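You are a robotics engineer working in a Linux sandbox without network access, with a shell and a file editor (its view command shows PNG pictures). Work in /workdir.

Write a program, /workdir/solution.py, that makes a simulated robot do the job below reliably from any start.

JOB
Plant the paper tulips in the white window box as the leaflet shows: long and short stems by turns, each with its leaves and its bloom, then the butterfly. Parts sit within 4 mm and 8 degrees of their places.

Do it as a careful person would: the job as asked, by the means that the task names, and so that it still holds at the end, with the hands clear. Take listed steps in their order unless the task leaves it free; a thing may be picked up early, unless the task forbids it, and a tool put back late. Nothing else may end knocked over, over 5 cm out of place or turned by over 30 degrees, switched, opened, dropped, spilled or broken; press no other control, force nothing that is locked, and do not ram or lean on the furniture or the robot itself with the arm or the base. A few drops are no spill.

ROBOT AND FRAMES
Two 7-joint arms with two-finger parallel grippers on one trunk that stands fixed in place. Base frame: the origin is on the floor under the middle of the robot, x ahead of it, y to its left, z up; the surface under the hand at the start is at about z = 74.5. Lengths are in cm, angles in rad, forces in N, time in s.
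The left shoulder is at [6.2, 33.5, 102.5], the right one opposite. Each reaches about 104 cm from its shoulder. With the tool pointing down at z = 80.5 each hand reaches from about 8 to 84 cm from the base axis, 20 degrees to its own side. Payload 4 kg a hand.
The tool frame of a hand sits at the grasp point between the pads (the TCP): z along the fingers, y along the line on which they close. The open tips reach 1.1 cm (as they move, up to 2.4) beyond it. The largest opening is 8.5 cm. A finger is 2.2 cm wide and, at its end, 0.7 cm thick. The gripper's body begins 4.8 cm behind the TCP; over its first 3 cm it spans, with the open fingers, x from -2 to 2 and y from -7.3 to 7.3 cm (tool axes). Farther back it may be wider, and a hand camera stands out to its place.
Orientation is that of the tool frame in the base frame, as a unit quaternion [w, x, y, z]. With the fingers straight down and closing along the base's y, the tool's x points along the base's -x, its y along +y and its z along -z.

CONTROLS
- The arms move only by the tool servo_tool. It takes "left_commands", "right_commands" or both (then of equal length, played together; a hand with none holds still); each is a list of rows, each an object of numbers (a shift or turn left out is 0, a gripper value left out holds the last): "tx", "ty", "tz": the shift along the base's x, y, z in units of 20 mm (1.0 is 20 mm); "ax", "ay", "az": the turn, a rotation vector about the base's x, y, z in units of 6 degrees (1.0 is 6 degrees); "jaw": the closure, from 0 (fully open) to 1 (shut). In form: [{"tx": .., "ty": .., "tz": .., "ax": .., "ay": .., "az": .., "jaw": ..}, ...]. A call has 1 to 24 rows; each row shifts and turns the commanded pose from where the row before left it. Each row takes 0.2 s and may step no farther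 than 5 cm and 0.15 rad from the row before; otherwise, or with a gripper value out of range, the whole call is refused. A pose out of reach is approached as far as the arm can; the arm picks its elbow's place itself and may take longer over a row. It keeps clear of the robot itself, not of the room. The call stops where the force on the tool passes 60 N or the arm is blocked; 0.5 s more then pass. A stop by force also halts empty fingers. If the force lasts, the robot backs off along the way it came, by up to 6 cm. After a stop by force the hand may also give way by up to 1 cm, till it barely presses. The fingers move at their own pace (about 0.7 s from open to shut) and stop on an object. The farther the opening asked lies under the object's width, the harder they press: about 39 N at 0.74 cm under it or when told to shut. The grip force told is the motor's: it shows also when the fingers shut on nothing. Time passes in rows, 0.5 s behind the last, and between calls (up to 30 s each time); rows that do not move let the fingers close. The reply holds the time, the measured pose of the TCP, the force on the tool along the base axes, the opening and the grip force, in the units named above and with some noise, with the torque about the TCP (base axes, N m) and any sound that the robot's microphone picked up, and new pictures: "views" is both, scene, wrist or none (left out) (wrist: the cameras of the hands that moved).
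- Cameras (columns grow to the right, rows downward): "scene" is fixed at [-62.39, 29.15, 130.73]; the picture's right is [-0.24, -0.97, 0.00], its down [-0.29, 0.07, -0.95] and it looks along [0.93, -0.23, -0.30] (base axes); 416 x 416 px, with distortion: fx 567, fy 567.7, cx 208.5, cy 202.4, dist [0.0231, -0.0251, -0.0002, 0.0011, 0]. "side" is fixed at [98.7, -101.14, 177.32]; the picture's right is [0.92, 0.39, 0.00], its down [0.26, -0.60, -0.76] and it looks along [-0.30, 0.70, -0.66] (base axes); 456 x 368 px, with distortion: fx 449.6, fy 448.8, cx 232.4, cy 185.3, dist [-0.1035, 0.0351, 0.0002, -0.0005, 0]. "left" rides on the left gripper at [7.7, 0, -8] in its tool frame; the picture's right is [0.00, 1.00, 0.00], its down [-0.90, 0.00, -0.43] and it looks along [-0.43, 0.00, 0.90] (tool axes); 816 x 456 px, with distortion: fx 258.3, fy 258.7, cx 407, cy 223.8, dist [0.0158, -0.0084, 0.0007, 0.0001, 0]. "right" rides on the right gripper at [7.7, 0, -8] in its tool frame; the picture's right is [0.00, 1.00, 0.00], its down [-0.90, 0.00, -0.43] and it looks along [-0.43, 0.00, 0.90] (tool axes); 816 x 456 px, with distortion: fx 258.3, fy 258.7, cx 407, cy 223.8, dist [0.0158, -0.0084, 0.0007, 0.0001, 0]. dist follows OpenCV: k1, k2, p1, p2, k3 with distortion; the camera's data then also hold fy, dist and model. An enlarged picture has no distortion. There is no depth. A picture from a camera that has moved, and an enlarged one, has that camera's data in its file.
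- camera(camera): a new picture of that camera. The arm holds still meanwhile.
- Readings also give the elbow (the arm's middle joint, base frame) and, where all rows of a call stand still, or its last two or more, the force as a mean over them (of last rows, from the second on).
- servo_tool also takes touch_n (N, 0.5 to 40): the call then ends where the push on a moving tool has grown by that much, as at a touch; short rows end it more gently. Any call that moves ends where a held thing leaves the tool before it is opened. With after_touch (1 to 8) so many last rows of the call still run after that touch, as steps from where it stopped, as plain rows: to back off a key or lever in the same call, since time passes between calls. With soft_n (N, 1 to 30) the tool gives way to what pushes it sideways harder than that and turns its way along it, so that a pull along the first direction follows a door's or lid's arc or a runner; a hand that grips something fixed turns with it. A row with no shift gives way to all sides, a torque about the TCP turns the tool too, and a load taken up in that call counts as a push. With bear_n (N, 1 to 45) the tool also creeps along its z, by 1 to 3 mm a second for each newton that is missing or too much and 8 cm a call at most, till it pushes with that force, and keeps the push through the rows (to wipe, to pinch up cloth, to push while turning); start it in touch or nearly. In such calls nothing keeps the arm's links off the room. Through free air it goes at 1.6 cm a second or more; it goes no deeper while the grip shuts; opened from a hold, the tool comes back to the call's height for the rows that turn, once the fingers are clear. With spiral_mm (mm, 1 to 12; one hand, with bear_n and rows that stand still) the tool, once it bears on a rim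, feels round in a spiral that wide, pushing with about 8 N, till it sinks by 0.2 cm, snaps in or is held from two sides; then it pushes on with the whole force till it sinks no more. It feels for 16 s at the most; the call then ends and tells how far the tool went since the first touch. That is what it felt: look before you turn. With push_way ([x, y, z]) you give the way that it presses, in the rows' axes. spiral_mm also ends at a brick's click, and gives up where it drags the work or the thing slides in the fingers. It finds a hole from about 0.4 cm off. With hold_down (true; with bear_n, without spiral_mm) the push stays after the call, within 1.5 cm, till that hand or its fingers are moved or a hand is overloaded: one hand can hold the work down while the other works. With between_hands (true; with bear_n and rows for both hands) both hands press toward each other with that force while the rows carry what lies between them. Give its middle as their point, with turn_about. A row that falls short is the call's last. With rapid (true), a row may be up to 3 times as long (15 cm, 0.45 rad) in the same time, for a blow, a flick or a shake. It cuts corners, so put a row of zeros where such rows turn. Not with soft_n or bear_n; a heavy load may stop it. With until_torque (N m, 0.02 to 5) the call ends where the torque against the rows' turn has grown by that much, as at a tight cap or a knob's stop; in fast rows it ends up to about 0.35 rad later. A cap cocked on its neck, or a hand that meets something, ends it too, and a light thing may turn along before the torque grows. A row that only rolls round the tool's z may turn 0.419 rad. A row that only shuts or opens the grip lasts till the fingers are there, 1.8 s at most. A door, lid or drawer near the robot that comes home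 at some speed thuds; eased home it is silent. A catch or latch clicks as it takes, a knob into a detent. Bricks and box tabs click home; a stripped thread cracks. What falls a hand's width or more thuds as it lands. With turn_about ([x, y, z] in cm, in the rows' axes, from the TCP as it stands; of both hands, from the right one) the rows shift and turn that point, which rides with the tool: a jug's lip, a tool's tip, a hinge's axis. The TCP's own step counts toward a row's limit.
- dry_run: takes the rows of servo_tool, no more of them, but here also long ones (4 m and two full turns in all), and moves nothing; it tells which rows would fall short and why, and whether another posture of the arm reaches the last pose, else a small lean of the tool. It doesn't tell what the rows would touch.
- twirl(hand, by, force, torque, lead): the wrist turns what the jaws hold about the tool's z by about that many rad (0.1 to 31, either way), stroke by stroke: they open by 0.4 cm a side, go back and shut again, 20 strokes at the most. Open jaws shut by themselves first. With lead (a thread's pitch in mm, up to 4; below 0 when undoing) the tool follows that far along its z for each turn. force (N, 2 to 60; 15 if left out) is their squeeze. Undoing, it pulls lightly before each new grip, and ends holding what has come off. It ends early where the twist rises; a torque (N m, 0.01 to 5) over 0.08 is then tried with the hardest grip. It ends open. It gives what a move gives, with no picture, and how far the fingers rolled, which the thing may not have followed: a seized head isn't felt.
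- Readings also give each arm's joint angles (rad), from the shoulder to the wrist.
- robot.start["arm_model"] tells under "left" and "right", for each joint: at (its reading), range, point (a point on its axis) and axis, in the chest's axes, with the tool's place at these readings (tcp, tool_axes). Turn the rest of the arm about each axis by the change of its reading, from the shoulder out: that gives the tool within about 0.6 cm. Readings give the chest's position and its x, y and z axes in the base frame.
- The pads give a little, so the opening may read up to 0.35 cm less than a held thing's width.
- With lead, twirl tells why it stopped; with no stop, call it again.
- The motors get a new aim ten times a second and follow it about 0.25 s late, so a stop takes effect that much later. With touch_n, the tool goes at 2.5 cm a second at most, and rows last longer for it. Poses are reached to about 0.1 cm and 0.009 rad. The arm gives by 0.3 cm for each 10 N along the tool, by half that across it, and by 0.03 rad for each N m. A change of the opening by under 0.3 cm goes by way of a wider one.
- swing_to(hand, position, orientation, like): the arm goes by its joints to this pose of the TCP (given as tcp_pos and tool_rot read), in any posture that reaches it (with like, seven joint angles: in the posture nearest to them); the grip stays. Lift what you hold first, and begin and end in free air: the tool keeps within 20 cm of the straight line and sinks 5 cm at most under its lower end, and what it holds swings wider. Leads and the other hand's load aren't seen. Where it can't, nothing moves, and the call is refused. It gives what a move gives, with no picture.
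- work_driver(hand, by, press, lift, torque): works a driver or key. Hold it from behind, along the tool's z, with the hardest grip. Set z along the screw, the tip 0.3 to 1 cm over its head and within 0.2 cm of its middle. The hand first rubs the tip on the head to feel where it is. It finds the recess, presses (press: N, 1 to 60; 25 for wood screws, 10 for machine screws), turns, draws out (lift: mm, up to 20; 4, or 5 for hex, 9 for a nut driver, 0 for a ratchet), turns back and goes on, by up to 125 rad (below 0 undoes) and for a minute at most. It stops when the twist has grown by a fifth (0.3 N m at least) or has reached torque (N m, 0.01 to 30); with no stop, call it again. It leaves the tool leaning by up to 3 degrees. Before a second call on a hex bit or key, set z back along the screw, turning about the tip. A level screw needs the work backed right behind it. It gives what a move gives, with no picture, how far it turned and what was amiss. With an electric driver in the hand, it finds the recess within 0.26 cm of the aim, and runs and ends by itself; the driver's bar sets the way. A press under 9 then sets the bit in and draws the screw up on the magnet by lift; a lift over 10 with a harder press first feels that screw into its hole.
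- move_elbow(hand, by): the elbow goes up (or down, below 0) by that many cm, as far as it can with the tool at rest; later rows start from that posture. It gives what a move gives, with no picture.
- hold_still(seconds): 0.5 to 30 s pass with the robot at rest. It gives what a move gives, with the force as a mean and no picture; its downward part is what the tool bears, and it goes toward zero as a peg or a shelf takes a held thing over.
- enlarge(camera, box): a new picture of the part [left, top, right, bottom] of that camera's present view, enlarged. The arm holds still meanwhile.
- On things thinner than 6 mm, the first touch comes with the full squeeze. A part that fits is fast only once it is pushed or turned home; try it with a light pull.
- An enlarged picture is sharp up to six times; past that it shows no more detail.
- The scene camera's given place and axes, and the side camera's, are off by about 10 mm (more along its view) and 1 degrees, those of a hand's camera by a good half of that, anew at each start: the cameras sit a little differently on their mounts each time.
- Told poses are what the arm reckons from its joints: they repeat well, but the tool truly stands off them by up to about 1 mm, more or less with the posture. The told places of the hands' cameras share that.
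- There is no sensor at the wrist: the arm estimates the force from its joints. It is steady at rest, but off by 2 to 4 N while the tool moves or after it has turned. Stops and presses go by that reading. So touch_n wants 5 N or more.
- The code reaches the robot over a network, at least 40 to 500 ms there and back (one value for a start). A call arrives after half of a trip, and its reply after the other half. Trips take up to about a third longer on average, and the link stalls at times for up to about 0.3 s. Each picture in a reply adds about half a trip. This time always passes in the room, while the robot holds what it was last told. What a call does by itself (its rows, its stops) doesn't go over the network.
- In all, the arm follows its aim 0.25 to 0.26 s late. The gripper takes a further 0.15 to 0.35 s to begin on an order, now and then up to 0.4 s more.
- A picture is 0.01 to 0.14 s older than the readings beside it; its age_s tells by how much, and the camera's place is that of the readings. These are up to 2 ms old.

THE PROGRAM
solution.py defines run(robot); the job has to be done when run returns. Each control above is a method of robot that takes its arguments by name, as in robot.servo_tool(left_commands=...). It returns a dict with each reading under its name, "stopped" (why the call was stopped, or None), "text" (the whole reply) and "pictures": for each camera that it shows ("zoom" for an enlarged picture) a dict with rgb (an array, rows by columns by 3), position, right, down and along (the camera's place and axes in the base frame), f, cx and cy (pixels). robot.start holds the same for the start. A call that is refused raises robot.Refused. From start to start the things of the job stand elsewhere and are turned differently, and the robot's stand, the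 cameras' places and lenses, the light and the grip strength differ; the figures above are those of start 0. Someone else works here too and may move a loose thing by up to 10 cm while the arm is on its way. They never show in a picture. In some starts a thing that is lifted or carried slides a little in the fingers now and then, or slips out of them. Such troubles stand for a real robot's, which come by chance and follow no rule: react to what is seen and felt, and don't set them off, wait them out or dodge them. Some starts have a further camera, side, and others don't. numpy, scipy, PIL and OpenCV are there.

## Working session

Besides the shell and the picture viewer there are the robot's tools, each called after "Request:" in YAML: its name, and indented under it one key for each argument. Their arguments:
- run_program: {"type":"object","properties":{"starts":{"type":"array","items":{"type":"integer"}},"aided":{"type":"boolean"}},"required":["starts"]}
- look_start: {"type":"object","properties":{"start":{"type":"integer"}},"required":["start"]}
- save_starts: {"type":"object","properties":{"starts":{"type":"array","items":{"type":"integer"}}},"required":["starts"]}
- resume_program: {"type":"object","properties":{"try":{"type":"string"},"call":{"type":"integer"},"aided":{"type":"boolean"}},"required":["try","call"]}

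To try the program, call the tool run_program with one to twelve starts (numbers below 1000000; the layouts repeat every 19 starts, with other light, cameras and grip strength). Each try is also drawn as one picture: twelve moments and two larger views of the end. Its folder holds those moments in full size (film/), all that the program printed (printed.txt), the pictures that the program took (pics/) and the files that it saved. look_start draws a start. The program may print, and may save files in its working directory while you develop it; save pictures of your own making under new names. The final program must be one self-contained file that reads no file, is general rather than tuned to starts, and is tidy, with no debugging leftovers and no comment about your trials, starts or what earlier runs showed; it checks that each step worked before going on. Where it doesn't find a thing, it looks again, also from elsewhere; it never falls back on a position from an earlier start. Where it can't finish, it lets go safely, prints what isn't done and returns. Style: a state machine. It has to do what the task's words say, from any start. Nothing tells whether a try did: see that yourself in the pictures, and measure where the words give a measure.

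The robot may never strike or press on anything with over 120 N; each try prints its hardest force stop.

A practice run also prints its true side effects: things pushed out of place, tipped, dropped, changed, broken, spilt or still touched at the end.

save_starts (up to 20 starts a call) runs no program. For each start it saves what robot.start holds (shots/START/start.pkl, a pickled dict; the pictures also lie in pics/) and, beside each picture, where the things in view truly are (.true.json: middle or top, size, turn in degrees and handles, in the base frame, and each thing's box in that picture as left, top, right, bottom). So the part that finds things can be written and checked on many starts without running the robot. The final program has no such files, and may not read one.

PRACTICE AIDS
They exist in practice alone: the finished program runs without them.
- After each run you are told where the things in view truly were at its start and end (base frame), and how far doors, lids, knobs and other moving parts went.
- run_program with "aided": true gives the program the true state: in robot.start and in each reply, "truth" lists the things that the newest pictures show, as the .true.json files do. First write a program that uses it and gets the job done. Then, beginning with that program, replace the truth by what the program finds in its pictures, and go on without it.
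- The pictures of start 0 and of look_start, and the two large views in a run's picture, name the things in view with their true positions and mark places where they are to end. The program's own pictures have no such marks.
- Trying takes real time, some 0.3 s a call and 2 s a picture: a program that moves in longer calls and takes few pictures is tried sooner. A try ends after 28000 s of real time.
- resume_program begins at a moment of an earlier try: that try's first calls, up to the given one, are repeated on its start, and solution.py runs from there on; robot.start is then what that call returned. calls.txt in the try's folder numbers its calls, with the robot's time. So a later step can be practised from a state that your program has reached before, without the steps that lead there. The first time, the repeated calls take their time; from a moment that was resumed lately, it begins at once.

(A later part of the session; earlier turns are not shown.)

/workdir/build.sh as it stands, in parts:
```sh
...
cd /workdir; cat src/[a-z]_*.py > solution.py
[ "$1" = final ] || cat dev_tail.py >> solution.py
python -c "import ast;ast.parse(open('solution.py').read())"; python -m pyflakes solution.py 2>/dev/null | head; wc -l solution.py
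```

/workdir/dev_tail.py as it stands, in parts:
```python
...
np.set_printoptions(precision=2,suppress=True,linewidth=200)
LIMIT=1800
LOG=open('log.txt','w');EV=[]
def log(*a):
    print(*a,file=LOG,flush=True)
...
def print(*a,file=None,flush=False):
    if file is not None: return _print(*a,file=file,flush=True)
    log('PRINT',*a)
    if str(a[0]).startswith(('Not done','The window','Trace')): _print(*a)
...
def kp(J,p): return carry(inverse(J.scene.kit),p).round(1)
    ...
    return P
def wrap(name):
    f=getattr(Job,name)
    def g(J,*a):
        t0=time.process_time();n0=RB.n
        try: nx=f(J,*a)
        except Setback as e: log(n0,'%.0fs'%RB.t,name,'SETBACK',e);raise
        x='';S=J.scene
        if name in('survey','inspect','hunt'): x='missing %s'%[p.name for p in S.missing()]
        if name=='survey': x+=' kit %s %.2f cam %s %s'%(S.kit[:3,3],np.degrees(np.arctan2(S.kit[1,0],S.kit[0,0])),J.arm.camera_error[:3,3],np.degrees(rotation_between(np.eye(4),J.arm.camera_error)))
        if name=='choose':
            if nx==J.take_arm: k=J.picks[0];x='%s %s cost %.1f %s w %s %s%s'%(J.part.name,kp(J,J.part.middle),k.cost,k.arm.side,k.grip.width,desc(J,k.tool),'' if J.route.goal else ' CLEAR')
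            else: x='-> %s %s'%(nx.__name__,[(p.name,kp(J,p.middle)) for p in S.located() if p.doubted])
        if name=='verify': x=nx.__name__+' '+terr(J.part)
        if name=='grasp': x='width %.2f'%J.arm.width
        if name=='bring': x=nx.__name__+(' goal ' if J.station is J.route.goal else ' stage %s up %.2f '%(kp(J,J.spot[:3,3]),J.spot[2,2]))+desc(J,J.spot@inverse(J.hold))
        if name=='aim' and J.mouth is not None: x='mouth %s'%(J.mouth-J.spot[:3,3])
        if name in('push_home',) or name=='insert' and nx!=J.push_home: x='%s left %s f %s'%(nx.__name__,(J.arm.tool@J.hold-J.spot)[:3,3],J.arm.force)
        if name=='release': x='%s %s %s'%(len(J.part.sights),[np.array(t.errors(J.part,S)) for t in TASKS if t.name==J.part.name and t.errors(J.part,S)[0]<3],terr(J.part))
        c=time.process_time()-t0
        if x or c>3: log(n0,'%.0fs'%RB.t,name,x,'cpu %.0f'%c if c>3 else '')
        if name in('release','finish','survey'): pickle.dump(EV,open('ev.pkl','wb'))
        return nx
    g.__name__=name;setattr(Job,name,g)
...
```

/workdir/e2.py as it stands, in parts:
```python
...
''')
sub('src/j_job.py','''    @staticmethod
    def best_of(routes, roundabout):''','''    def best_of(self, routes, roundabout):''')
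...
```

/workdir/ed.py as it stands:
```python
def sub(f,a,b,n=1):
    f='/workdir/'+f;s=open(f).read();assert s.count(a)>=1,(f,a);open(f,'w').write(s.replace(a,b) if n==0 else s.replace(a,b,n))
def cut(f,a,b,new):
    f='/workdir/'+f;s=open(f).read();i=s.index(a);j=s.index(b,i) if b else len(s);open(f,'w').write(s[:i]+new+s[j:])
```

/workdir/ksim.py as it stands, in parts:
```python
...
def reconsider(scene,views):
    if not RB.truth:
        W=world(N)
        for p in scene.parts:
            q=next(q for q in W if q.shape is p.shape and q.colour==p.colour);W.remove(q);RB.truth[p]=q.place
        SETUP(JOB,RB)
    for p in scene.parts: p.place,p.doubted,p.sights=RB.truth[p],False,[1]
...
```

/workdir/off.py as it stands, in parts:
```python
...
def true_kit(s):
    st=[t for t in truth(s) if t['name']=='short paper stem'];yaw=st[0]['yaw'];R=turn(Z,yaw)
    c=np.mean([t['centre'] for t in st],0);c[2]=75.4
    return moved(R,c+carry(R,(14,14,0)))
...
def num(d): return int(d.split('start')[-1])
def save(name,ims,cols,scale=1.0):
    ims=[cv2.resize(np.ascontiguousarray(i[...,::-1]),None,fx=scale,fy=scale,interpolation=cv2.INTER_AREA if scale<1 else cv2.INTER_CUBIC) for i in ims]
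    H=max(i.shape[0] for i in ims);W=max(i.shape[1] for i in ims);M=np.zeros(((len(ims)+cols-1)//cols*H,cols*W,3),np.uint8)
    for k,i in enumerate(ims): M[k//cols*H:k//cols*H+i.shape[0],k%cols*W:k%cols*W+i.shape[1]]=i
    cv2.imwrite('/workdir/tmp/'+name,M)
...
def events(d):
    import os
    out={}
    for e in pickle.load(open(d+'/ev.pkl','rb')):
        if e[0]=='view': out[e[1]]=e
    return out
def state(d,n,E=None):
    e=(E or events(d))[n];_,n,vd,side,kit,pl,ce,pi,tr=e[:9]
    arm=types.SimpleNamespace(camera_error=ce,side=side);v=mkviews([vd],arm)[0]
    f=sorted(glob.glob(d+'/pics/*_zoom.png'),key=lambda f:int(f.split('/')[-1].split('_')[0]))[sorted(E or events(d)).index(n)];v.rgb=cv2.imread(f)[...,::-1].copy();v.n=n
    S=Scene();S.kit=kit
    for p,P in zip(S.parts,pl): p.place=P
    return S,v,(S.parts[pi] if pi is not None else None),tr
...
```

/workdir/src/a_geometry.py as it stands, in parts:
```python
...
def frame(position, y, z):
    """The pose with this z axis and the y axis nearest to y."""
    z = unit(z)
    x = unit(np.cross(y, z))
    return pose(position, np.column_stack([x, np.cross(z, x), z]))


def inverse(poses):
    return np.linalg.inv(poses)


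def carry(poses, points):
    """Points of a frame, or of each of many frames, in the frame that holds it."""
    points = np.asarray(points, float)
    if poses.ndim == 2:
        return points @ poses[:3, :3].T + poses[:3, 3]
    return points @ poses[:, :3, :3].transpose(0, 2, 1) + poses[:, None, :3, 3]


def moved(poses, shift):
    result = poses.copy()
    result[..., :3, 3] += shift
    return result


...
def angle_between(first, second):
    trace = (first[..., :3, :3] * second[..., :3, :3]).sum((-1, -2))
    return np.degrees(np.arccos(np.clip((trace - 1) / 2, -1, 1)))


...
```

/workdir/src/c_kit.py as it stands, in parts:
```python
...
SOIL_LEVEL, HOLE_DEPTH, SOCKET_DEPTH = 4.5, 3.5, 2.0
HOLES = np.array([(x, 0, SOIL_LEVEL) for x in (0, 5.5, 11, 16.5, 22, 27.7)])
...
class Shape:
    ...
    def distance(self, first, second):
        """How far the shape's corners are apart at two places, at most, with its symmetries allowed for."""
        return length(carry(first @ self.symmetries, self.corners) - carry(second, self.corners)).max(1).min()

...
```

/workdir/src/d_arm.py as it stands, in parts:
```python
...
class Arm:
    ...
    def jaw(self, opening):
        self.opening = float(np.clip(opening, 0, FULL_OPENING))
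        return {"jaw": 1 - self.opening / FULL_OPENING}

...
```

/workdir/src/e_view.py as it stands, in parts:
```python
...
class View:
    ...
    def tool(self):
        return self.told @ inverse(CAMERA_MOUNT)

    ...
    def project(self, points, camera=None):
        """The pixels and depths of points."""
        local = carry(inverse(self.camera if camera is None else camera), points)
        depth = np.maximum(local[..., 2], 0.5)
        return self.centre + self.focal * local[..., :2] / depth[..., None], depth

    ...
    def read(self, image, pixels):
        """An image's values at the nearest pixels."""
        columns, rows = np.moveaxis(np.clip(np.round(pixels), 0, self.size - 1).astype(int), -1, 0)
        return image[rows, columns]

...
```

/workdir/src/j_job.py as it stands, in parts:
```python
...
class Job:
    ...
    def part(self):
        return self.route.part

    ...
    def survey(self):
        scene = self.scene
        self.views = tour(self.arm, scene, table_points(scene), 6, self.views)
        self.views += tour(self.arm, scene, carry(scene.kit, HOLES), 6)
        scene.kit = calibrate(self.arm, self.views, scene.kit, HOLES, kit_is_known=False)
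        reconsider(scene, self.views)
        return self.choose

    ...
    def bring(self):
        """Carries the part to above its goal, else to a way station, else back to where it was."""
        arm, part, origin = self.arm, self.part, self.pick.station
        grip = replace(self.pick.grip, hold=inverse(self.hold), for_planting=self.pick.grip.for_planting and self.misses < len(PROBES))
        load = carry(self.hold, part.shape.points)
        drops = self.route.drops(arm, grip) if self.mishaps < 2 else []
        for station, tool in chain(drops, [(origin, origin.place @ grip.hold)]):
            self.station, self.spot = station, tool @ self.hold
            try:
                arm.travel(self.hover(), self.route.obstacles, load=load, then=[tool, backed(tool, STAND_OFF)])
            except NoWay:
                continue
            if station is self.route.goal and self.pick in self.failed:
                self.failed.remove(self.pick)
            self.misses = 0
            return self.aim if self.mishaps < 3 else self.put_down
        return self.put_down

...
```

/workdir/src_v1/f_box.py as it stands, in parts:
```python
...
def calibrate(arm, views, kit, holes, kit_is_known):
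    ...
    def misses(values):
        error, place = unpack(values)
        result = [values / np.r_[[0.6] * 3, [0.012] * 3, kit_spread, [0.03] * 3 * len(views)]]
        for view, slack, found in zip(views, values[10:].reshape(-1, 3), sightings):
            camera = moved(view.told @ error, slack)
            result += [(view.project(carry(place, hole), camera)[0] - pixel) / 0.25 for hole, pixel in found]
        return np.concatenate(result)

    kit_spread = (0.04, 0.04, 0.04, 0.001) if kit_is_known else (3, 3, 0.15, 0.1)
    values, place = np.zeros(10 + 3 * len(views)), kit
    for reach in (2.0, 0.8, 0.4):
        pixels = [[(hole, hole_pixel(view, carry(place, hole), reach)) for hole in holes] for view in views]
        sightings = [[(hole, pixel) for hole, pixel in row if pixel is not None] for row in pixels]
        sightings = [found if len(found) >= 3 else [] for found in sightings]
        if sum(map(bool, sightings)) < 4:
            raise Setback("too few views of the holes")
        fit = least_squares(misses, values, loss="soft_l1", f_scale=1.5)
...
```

```bash
cd /workdir; export OMP_NUM_THREADS=1; sed -n 1,38p src/f_box.py; cat > t49.py <<'E'
from off import *
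ims=[]
for d in sorted(glob.glob('runs/01[456]_*')):
    E=events(d);K=true_kit(num(d));ns=sorted(E);k=next(E[n][4] for n in ns if E[n][4] is not None);D=inverse(K)@k
    print(d,ns[:3],D[:3,3],'%.1f'%np.degrees(np.arctan2(D[1,0],D[0,0])))
    if d[5:] in('015_start10','016_start6'):
        S,v,_,_=state(d,ns[0],E);im=v.rgb.copy()
        for q in v.project(carry(k,HOLES))[0]: cv2.circle(im,tuple(q.round().astype(int).tolist()),4,(255,0,0),1)
        ims.append(im)
save('a.png',ims,2)
E
python t49.py
```

```text
# ---------------------------------------------------------------------------------------------
# Finding the window box, and calibrating a hand camera on its holes


def dark_spots(view, radius):
    """Pixels of small dark spots on a brownish ground, the plainest first."""
    rgb = view.rgb.astype(np.float32) + 8
    shade = np.log(rgb.mean(2))
    kernel = cv2.getStructuringElement(cv2.MORPH_ELLIPSE, (2 * int(radius * 1.8) + 3,) * 2)
    depth = cv2.morphologyEx(cv2.GaussianBlur(shade, (0, 0), radius / 2), cv2.MORPH_BLACKHAT, kernel)
    around = cv2.GaussianBlur(rgb, (0, 0), 2 * radius)
    brown = (around[..., 0] > 1.1 * around[..., 2]) & (around[..., 0] > around[..., 1])
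    rows, columns = np.nonzero((depth == cv2.dilate(depth, kernel)) & (depth > 0.12) & brown)
    order = np.argsort(-depth[rows, columns])[:120]
    return np.c_[columns, rows][order].astype(float)


def find_kit(view):
    """The kit's frame, from a row of six dark spots; None if the view shows no such row."""
    level = SURFACE_HEIGHT + MAT_THICKNESS + SOIL_LEVEL
    spots = view.on_level(dark_spots(view, 0.5 * view.focal / (view.eye[2] - level)), level)
    spots = spots[length(spots - view.eye) < 110]
    best, least = None, 0.35
    if len(spots) < len(HOLES):
        return None
    tree = cKDTree(spots)
    for first, last in combinations(spots, 2):
        if abs(length(last - first) / HOLES[-1, 0] - 1) < 0.12:
            if np.cross(Z, last - first) @ first < 0:
                first, last = last, first
            miss = tree.query(first + HOLES[:, :1] / HOLES[-1, 0] * (last - first))[0].max()
            if miss < least:
                best, least = frame(first - SOIL_LEVEL * Z, np.cross(Z, last - first), Z), miss
    return best


def hole_pixel(view, hole, reach):
    """The middle of the round dark hole that shows within reach cm of its expected place, or None."""
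runs/014_start0 [5, 8, 10] [0.1  0.76 0.  ] -0.1
runs/014_start11 [5, 8, 12] [-0.68  0.18  0.  ] 0.1
runs/014_start14 [5, 8, 11] [-0.22  0.06  0.  ] -0.8
runs/014_start15 [6, 9, 11] [-0.38 -1.07  0.  ] 1.4
runs/014_start16 [5, 8, 10] [-0.15 -0.1   0.  ] -0.7
runs/014_start4 [5, 8, 10] [-0.27  0.32  0.  ] 0.5
runs/015_start10 [5, 8, 10] [-14.11 -15.39   0.  ] 90.0
runs/015_start12 [5, 8, 10] [0.03 0.4  0.  ] 0.4
runs/015_start13 [5, 8, 11] [-0.57  0.52  0.  ] -0.4
runs/015_start4 [5, 8, 10] [-0.27  0.32  0.  ] 0.5
runs/015_start8 [6, 9, 11] [0.08 0.67 0.  ] 0.3
runs/015_start9 [7, 10, 12] [ 0.32 -0.17  0.  ] 0.0
runs/016_start1 [5, 8, 10] [ 0.22 -0.54  0.  ] 0.4
runs/016_start2 [5, 8, 10] [-0.5  -0.31  0.  ] 0.0
runs/016_start3 [5, 8, 10] [-0.63 -0.25  0.  ] -0.2
runs/016_start5 [5, 8, 10] [0.16 0.28 0.  ] 0.4
runs/016_start6 [5, 8, 11] [-13.6    9.26   0.  ] -90.2
runs/016_start7 [5, 8, 10] [-0.28 -0.08  0.  ] 0.4
```

View /workdir/tmp/a.png

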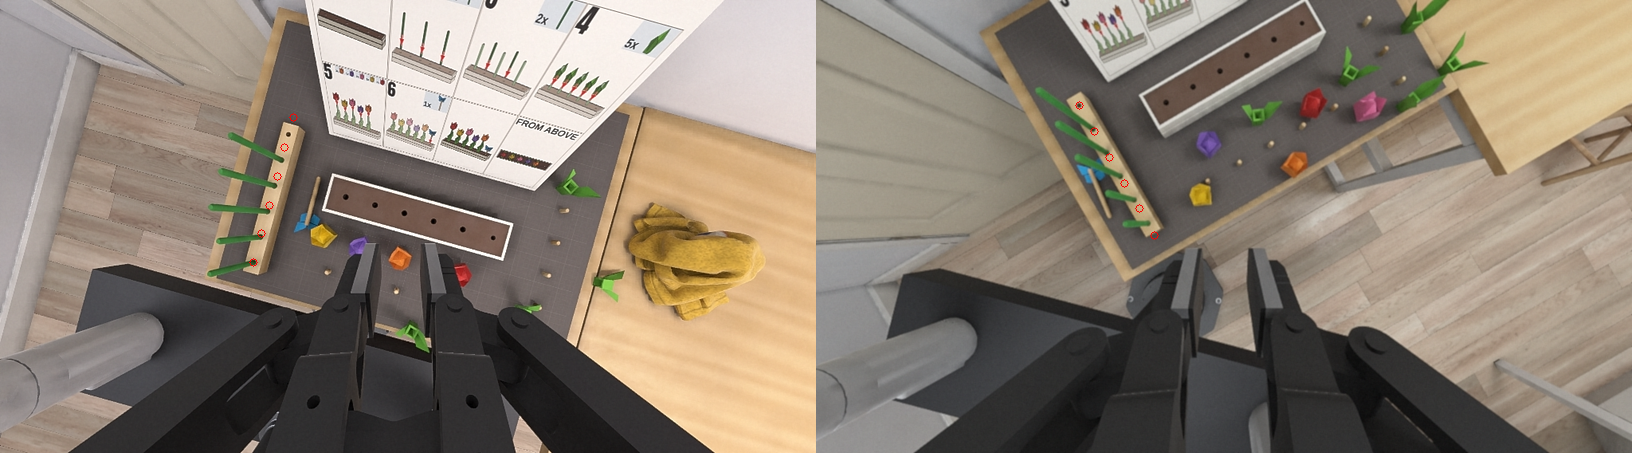

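```bash
cd /workdir; export OMP_NUM_THREADS=1; cat > e.py <<'E'
from ed import *
sub('src/f_box.py','''def find_kit(view):
    """The kit's frame, from a row of six dark spots; None if the view shows no such row."""''','''def box_likeness(view, kit):
    """The share of a window box at this frame that shows as brown soil between white rims."""
    spots = np.array([[(x, side * y, SOIL_LEVEL) for y in (1.4, 2.8, 3.0, 3.2, 3.4, 3.6, 3.8)]
                      for x in np.arange(-1.0, 29) for side in (-1, 1)])
    seen = view.read(view.rgb, view.project(carry(kit, spots))[0]).astype(float)
    soil, rim = seen[:, 0], seen[:, 1:].min(2).max(1)
    return np.mean((soil[:, 0] > 1.1 * soil[:, 2]) & (soil[:, 0] > soil[:, 1]) & (rim > 1.5 * soil[:, 2]))


def find_kit(view):
    """The kit's frame, from a row of six dark spots in the window box; None if the view shows no such row."""''')
sub('src/f_box.py','''            if miss < least:
                best, least = frame(first - SOIL_LEVEL * Z, np.cross(Z, last - first), Z), miss''','''            if miss < least:
                kit = frame(first - SOIL_LEVEL * Z, np.cross(Z, last - first), Z)
                if box_likeness(view, kit) > 0.7:
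                    best, least = kit, miss''')
sub('src/f_box.py','np.r_[[0.6] * 3, [0.012] * 3','np.r_[0.6, 0.6, 1.0, [0.012] * 3')
sub('src/f_box.py','(3, 3, 0.15, 0.1)','(3, 3, 0.06, 0.1)')
E
python e.py; cat > t50.py <<'E'
from off import *
_b=box_likeness;L=[]
def box_likeness(v,k): r=_b(v,k);L.append(round(r,2));return r
for d in sorted(glob.glob('runs/01[3456]_*')):
    try: E=events(d)
    except Exception: continue
    K=true_kit(num(d));n=min(E);S,v,_,_=state(d,n,E);L.clear();k=find_kit(v)
    print(d[5:],None if k is None else ((inverse(K)@k)[:2,3].round(1),round(float(angle_between(k,K)),1)),sorted(map(float,L)),'cam',E[max(E)][6][:3,3] if E[max(E)][3]=='right' else '')
E
python t50.py
```

```text
013_start0 (array([0.1, 0.8]), 0.1) [] cam [0.42 0.04 0.5 ]
013_start1 (array([ 0.1, -0.6]), 0.6) [] cam [-0.24  0.18 -0.32]
013_start10 (array([-0.7,  0.7]), 0.2) [] cam [0.41 0.63 0.67]
013_start13 (array([-0.6,  0.6]), 0.6) [] cam [0.19 0.25 0.71]
013_start2 (array([-0.6, -0.4]), 0.4) [] cam [ 0.49  0.32 -0.4 ]
013_start3 (array([-0.4, -0.3]), 0.4) [] cam 
013_start5 (array([0.2, 0.3]), 0.3) [] cam [-0.04  0.15  0.49]
013_start6 (array([0.5, 1.6]), 0.1) [] cam [-0.11  0.5   1.72]
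013_start7 (array([-0.4, -0.2]), 0.5) [] cam [-0.18 -0.37  1.16]
013_start8 (array([-0. ,  0.7]), 0.1) [] cam [0.19 0.21 0.58]
014_start0 (array([0.1, 0.8]), 0.1) [] cam [0.42 0.04 0.52]
014_start11 (array([-0.7,  0.2]), 0.1) [] cam [ 0.3   0.54 -0.1 ]
014_start14 (array([-0.2,  0.1]), 0.8) [] cam [ 0.31 -0.17 -0.58]
014_start15 (array([-0.4, -1.1]), 1.4) [] cam [ 0.18 -0.2  -1.05]
014_start16 (array([-0.2, -0.1]), 0.7) [] cam [0.01 0.04 0.15]
014_start4 (array([-0.3,  0.3]), 0.5) [] cam 
015_start10 (array([-0.7,  0.8]), 0.2) [] cam [0.35 0.7  0.66]
015_start12 (array([0. , 0.4]), 0.4) [] cam [ 0.21  0.45 -0.08]
015_start13 (array([-0.6,  0.5]), 0.4) [] cam [0.19 0.19 0.8 ]
015_start4 (array([-0.3,  0.3]), 0.5) [] cam [ 0.34  0.2  -0.35]
015_start8 (array([0.1, 0.7]), 0.3) [] cam [0.19 0.12 0.52]
015_start9 (array([ 0.3, -0.2]), 0.0) [] cam [-0.   -0.11  0.45]
016_start1 (array([ 0.2, -0.5]), 0.4) [] cam 
016_start2 (array([-0.5, -0.3]), 0.0) [] cam 
016_start3 (array([-0.6, -0.3]), 0.2) [] cam 
016_start5 (array([0.2, 0.3]), 0.4) [] cam [-0.02  0.16  0.51]
016_start6 (array([0.5, 1.6]), 0.1) [] cam 
016_start7 (array([-0.3, -0.1]), 0.4) [] cam [-0.17 -0.36  1.19]
```

```bash
cd /workdir; export OMP_NUM_THREADS=1; cat > e.py <<'E'
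from ed import *
sub('src/j_job.py','''            return self.aim if self.mishaps < 3 else self.put_down
''','''            return self.put_down if self.mishaps > 2 or isinstance(self.route, Rescue) else self.aim
''')
sub('dev_tail.py','LIMIT=1800','LIMIT=2600;DROPS=4')
sub('dev_tail.py',"def wrap(name):",'''ST={'state':'','pending':None,'n':0,'plan':None}
_play=Arm.play
def let_go(self):
    o=self.opening;_play(self,[self.jaw(self.width+2.5),{'tx':0.},{'tx':0.},{'tx':0.}]);_play(self,[self.jaw(o),{'tx':0.},{'tx':0.}])
    ST['pending']=None;log('   FORCED DROP',JOB.part.name,kp(JOB,self.tool[:3,3]));self.stopped='forced drop';return False
def play(self,rows,**o):
    if ST['pending'] is not None and JOB.hold is not None:
        if ST['state']=='aim': return let_go(self)
        if ST['state']=='bring':
            if ST['pending']<len(rows):
                _play(self,rows[:ST['pending']]);return let_go(self)
            ST['pending']-=len(rows)
    return _play(self,rows,**o)
Arm.play=play
def wrap(name):''')
sub('dev_tail.py',"        t0=time.process_time();n0=RB.n\n","""        t0=time.process_time();n0=RB.n;ST['state']=name
        if name=='lift' and DROPS and J.route.goal:
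            if ST['plan'] is None: ST['rng']=np.random.default_rng(int(1e4*abs(J.scene.kit[0,3]))%9973);ST['plan']=set(ST['rng'].choice(18,DROPS,replace=False))
            ST['pending']=int(ST['rng'].integers(1,22)) if ST['n'] in ST['plan'] else None;ST['n']+=1
""")
sub('dev_tail.py',"'' if J.route.goal else ' CLEAR')","'' if J.route.goal else ' RESCUE' if isinstance(J.route,Rescue) else ' CLEAR')+' up %.2f'%J.part.place[2,2]")
E
python e.py; ./build.sh; sed -i 's/^from off import \*/exec(open("off.py").read())/' t50.py; python t50.py | sed 's/cam.*//' | awk '{$2="";$3="";$4="";print}' | tr '\n' ';' | cut -c1-1500; echo
cat > t51.py <<'E'
"""smoke test of reconsider on real views"""
exec(open('t45.py').read().split("if __name__")[0])
S,V=survey('runs/016_start7');old=[p.place for p in S.parts]
for p in S.parts: p.doubted=True
S.parts[11].place=moved(S.parts[11].place,(3,2,0))
reconsider(S,V);print([None if p.place is None else round(float(p.shape.distance(p.place,o)),2) for p,o in zip(S.parts,old)])
E
python t51.py
```

```text
2494 solution.py
013_start0    [1.0];013_start1    0.6) [1.0];013_start10    [1.0];013_start13    [1.0];013_start2    [1.0];013_start3    [1.0];013_start5    [1.0];013_start6    [0.0, 1.0];013_start7    [1.0];013_start8    0.1) [1.0];014_start0    [1.0];014_start11    [1.0];014_start14    [1.0];014_start15    [1.0];014_start16    [1.0];014_start4    [1.0];015_start10    [0.0, 1.0];015_start12    0.4) [1.0];015_start13    [1.0];015_start4    [1.0];015_start8    [1.0];015_start9    0.0) [1.0];016_start1    0.4) [1.0];016_start2    [1.0];016_start3    [1.0];016_start5    [1.0];016_start6    [0.0, 1.0];016_start7    [1.0];

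[0.0, 0.0, 0.0, 0.0, 0.0, 0.0, 0.0, 0.0, 0.0, 0.0, 0.0, 0.0, 0.0, 0.0, 0.0, 0.0]
```

```bash
cd /workdir && cat dev_tail.py && cat build.sh && wc -l src/* solution.py && ls runs | tail -30
```

```text
import pickle, time, traceback
np.set_printoptions(precision=2,suppress=True,linewidth=200)
LIMIT=2600;DROPS=4
LOG=open('log.txt','w');EV=[]
def log(*a):
    print(*a,file=LOG,flush=True)
_print=print
def print(*a,file=None,flush=False):
    if file is not None: return _print(*a,file=file,flush=True)
    log('PRINT',*a)
    if str(a[0]).startswith(('Not done','The window','Trace')): _print(*a)
class Proxy:
    def __init__(s,r): s.r=r;s.start=r.start;s.Refused=r.Refused;s.n=0;s.t=0;s.truth=None
    def __getattr__(s,name):
        def f(**k):
            s.n+=1
            if s.t>LIMIT: raise RuntimeError('dev time limit')
            j0=JOB.arm.joints
            try:
                R=getattr(s.r,name)(**k)
                if name=='swing_to': EV.append(('swing',s.n,k['hand'],j0,k['like'],True,JOB.hold,JOB.arm.width))
            except s.r.Refused as e: name=='swing_to' and EV.append(('swing',s.n,k['hand'],j0,k['like'],False,JOB.hold,JOB.arm.width));log('   refused',s.n,name,str(e)[:150]);raise
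            s.t=R.get('time',s.t)
            if R.get('truth') is not None and name=='enlarge': s.truth=R['truth']
            side='left' if 'left_commands' in k or k.get('hand')=='left' else 'right'
            if R.get('stopped'): log('   stop',s.n,str(R['stopped']).split(': ',1)[-1][:40],np.array(R[side+'_tcp_pos']),np.array(R[side+'_wrist_force']))
            if 'heard' in R.get('text',''): log('   sound',s.n,[l for l in R['text'].split('\n') if 'heard' in l])
            if name!='enlarge': EV.append(('move',s.n,side,R[side+'_tcp_pos'],R[side+'_wrist_force'],R[side+'_grip_width'],R[side+'_joint angles'],R[side+'_tool_rot']))
            return R
        return f
def terr(part,P=None):
    P=part.place if P is None else P
    T=RB.truth
    if isinstance(T,dict): T=T.get('things')
    if not T or P is None: return ''
    key={'long':'long','shor':'short','leaf':'leaf','butt':'butterfly'}.get(part.name[:4],part.colour)
    T=[t for t in T if key in t['name']]
    if not T: return 'notruth'
    c=carry(P,(part.shape.corners.min(0)+part.shape.corners.max(0))/2)
    t=min(T,key=lambda t:length(np.array(t['centre'])-c))
    return 'err %s tilt %.1f/%s yaw %.0f/%s'%(c-t['centre'],np.degrees(np.arccos(np.clip(P[2,2],-1,1))),t.get('tilt'),np.degrees(np.arctan2(P[1,0],P[0,0])),t.get('yaw'))
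def kp(J,p): return carry(inverse(J.scene.kit),p).round(1)
def desc(J,T):
    z=J.scene.kit[:3,:3].T@T[:3,2];return 'tilt %d az %d'%(np.degrees(np.arccos(-z[2])),np.degrees(np.arctan2(z[1],z[0])))
_photo=Arm.photograph
def photo(self,points=None):
    v=_photo(self,points);v.n=RB.n
    EV.append(('view',RB.n,dict(opening=v.opening,focal=v.focal,centre=v.centre,told=v.told,size=v.size),self.side,JOB.scene.kit,[p.place for p in JOB.scene.parts],self.camera_error,JOB.route and JOB.scene.parts.index(JOB.part),RB.truth))
    return v
Arm.photograph=photo
_tr=Arm.travel;NW=[]
def travel(self,goal,obstacles,opening=None,load=None,then=()):
    st=(RB.n,self.side,self.tool,self.joints,self.width,goal,obstacles.solids.blocks,obstacles.points,opening,load,then)
    try: _tr(self,goal,obstacles,opening,load,then)
    except NoWay:
        log('   noway',len(NW),RB.n);NW.append(st)
        if len(NW)<40: pickle.dump(NW,open('noway.pkl','wb'))
        raise
Arm.travel=travel
_fh=fit_held
def fit_held(view,part,scene):
    P=_fh(view,part,scene)
    if P is None: log('   held',view.n,'None');return P
    t=Sight(view,part,P,scene).tally(P);d=inverse(view.tool)
    log('   held',view.n,'%d/%d %.2f'%(t.agreeing,t.failing,t.shown),'foot',(d@P-d@part.place)[:3,3],'rot',np.degrees(rotation_between(d@part.place,d@P)).round(1),terr(part,P))
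    return P
ST={'state':'','pending':None,'n':0,'plan':None}
_play=Arm.play
def let_go(self):
    o=self.opening;_play(self,[self.jaw(self.width+2.5),{'tx':0.},{'tx':0.},{'tx':0.}]);_play(self,[self.jaw(o),{'tx':0.},{'tx':0.}])
    ST['pending']=None;log('   FORCED DROP',JOB.part.name,kp(JOB,self.tool[:3,3]));self.stopped='forced drop';return False
def play(self,rows,**o):
    if ST['pending'] is not None and JOB.hold is not None:
        if ST['state']=='aim': return let_go(self)
        if ST['state']=='bring':
            if ST['pending']<len(rows):
                _play(self,rows[:ST['pending']]);return let_go(self)
            ST['pending']-=len(rows)
    return _play(self,rows,**o)
Arm.play=play
def wrap(name):
    f=getattr(Job,name)
    def g(J,*a):
        t0=time.process_time();n0=RB.n;ST['state']=name
        if name=='lift' and DROPS and J.route.goal:
            if ST['plan'] is None: ST['rng']=np.random.default_rng(int(1e4*abs(J.scene.kit[0,3]))%9973);ST['plan']=set(ST['rng'].choice(18,DROPS,replace=False))
            ST['pending']=int(ST['rng'].integers(1,22)) if ST['n'] in ST['plan'] else None;ST['n']+=1
        try: nx=f(J,*a)
        except Setback as e: log(n0,'%.0fs'%RB.t,name,'SETBACK',e);raise
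        x='';S=J.scene
        if name in('survey','inspect','hunt'): x='missing %s'%[p.name for p in S.missing()]
        if name=='survey': x+=' kit %s %.2f cam %s %s'%(S.kit[:3,3],np.degrees(np.arctan2(S.kit[1,0],S.kit[0,0])),J.arm.camera_error[:3,3],np.degrees(rotation_between(np.eye(4),J.arm.camera_error)))
        if name=='choose':
            if nx==J.take_arm: k=J.picks[0];x='%s %s cost %.1f %s w %s %s%s'%(J.part.name,kp(J,J.part.middle),k.cost,k.arm.side,k.grip.width,desc(J,k.tool),'' if J.route.goal else ' RESCUE' if isinstance(J.route,Rescue) else ' CLEAR')+' up %.2f'%J.part.place[2,2]
            else: x='-> %s %s'%(nx.__name__,[(p.name,kp(J,p.middle)) for p in S.located() if p.doubted])
        if name=='verify': x=nx.__name__+' '+terr(J.part)
        if name=='grasp': x='width %.2f'%J.arm.width
        if name=='bring': x=nx.__name__+(' goal ' if J.station is J.route.goal else ' stage %s up %.2f '%(kp(J,J.spot[:3,3]),J.spot[2,2]))+desc(J,J.spot@inverse(J.hold))
        if name=='aim' and J.mouth is not None: x='mouth %s'%(J.mouth-J.spot[:3,3])
        if name in('push_home',) or name=='insert' and nx!=J.push_home: x='%s left %s f %s'%(nx.__name__,(J.arm.tool@J.hold-J.spot)[:3,3],J.arm.force)
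        if name=='release': x='%s %s %s'%(len(J.part.sights),[np.array(t.errors(J.part,S)) for t in TASKS if t.name==J.part.name and t.errors(J.part,S)[0]<3],terr(J.part))
        c=time.process_time()-t0
        if x or c>3: log(n0,'%.0fs'%RB.t,name,x,'cpu %.0f'%c if c>3 else '')
        if name in('release','finish','survey'): pickle.dump(EV,open('ev.pkl','wb'))
        return nx
    g.__name__=name;setattr(Job,name,g)
for _n in 'find_box survey inspect hunt choose take_arm approach verify grasp lift bring aim insert push_home try_again set_down put_down release recover finish'.split(): wrap(_n)
def run(robot):
    global RB,JOB
    RB=Proxy(robot);JOB=Job(RB)
    if 'DEV_SETUP' in globals(): DEV_SETUP(JOB)
    try: JOB.run()
    except Exception: log(traceback.format_exc());_print(traceback.format_exc()[-400:])
    pickle.dump(EV,open('ev.pkl','wb'))
#!/bin/bash
cd /workdir; cat src/[a-z]_*.py > solution.py
[ "$1" = final ] || cat dev_tail.py >> solution.py
python -c "import ast;ast.parse(open('solution.py').read())"; python -m pyflakes solution.py 2>/dev/null | head; wc -l solution.py
   141 src/a_geometry.py
   139 src/b_robot.py
   273 src/c_kit.py
   281 src/d_arm.py
   112 src/e_view.py
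   113 src/f_box.py
   362 src/g_fit.py
   380 src/h_plan.py
   125 src/i_watch.py
   452 src/j_job.py
  2494 solution.py
  4872 total
012_start12
012_start5
013_start0
013_start1
013_start10
013_start13
013_start2
013_start3
013_start5
013_start6
013_start7
013_start8
014_start0
014_start11
014_start14
014_start15
014_start16
014_start4
015_start10
015_start12
015_start13
015_start4
015_start8
015_start9
016_start1
016_start2
016_start3
016_start5
016_start6
016_start7
```

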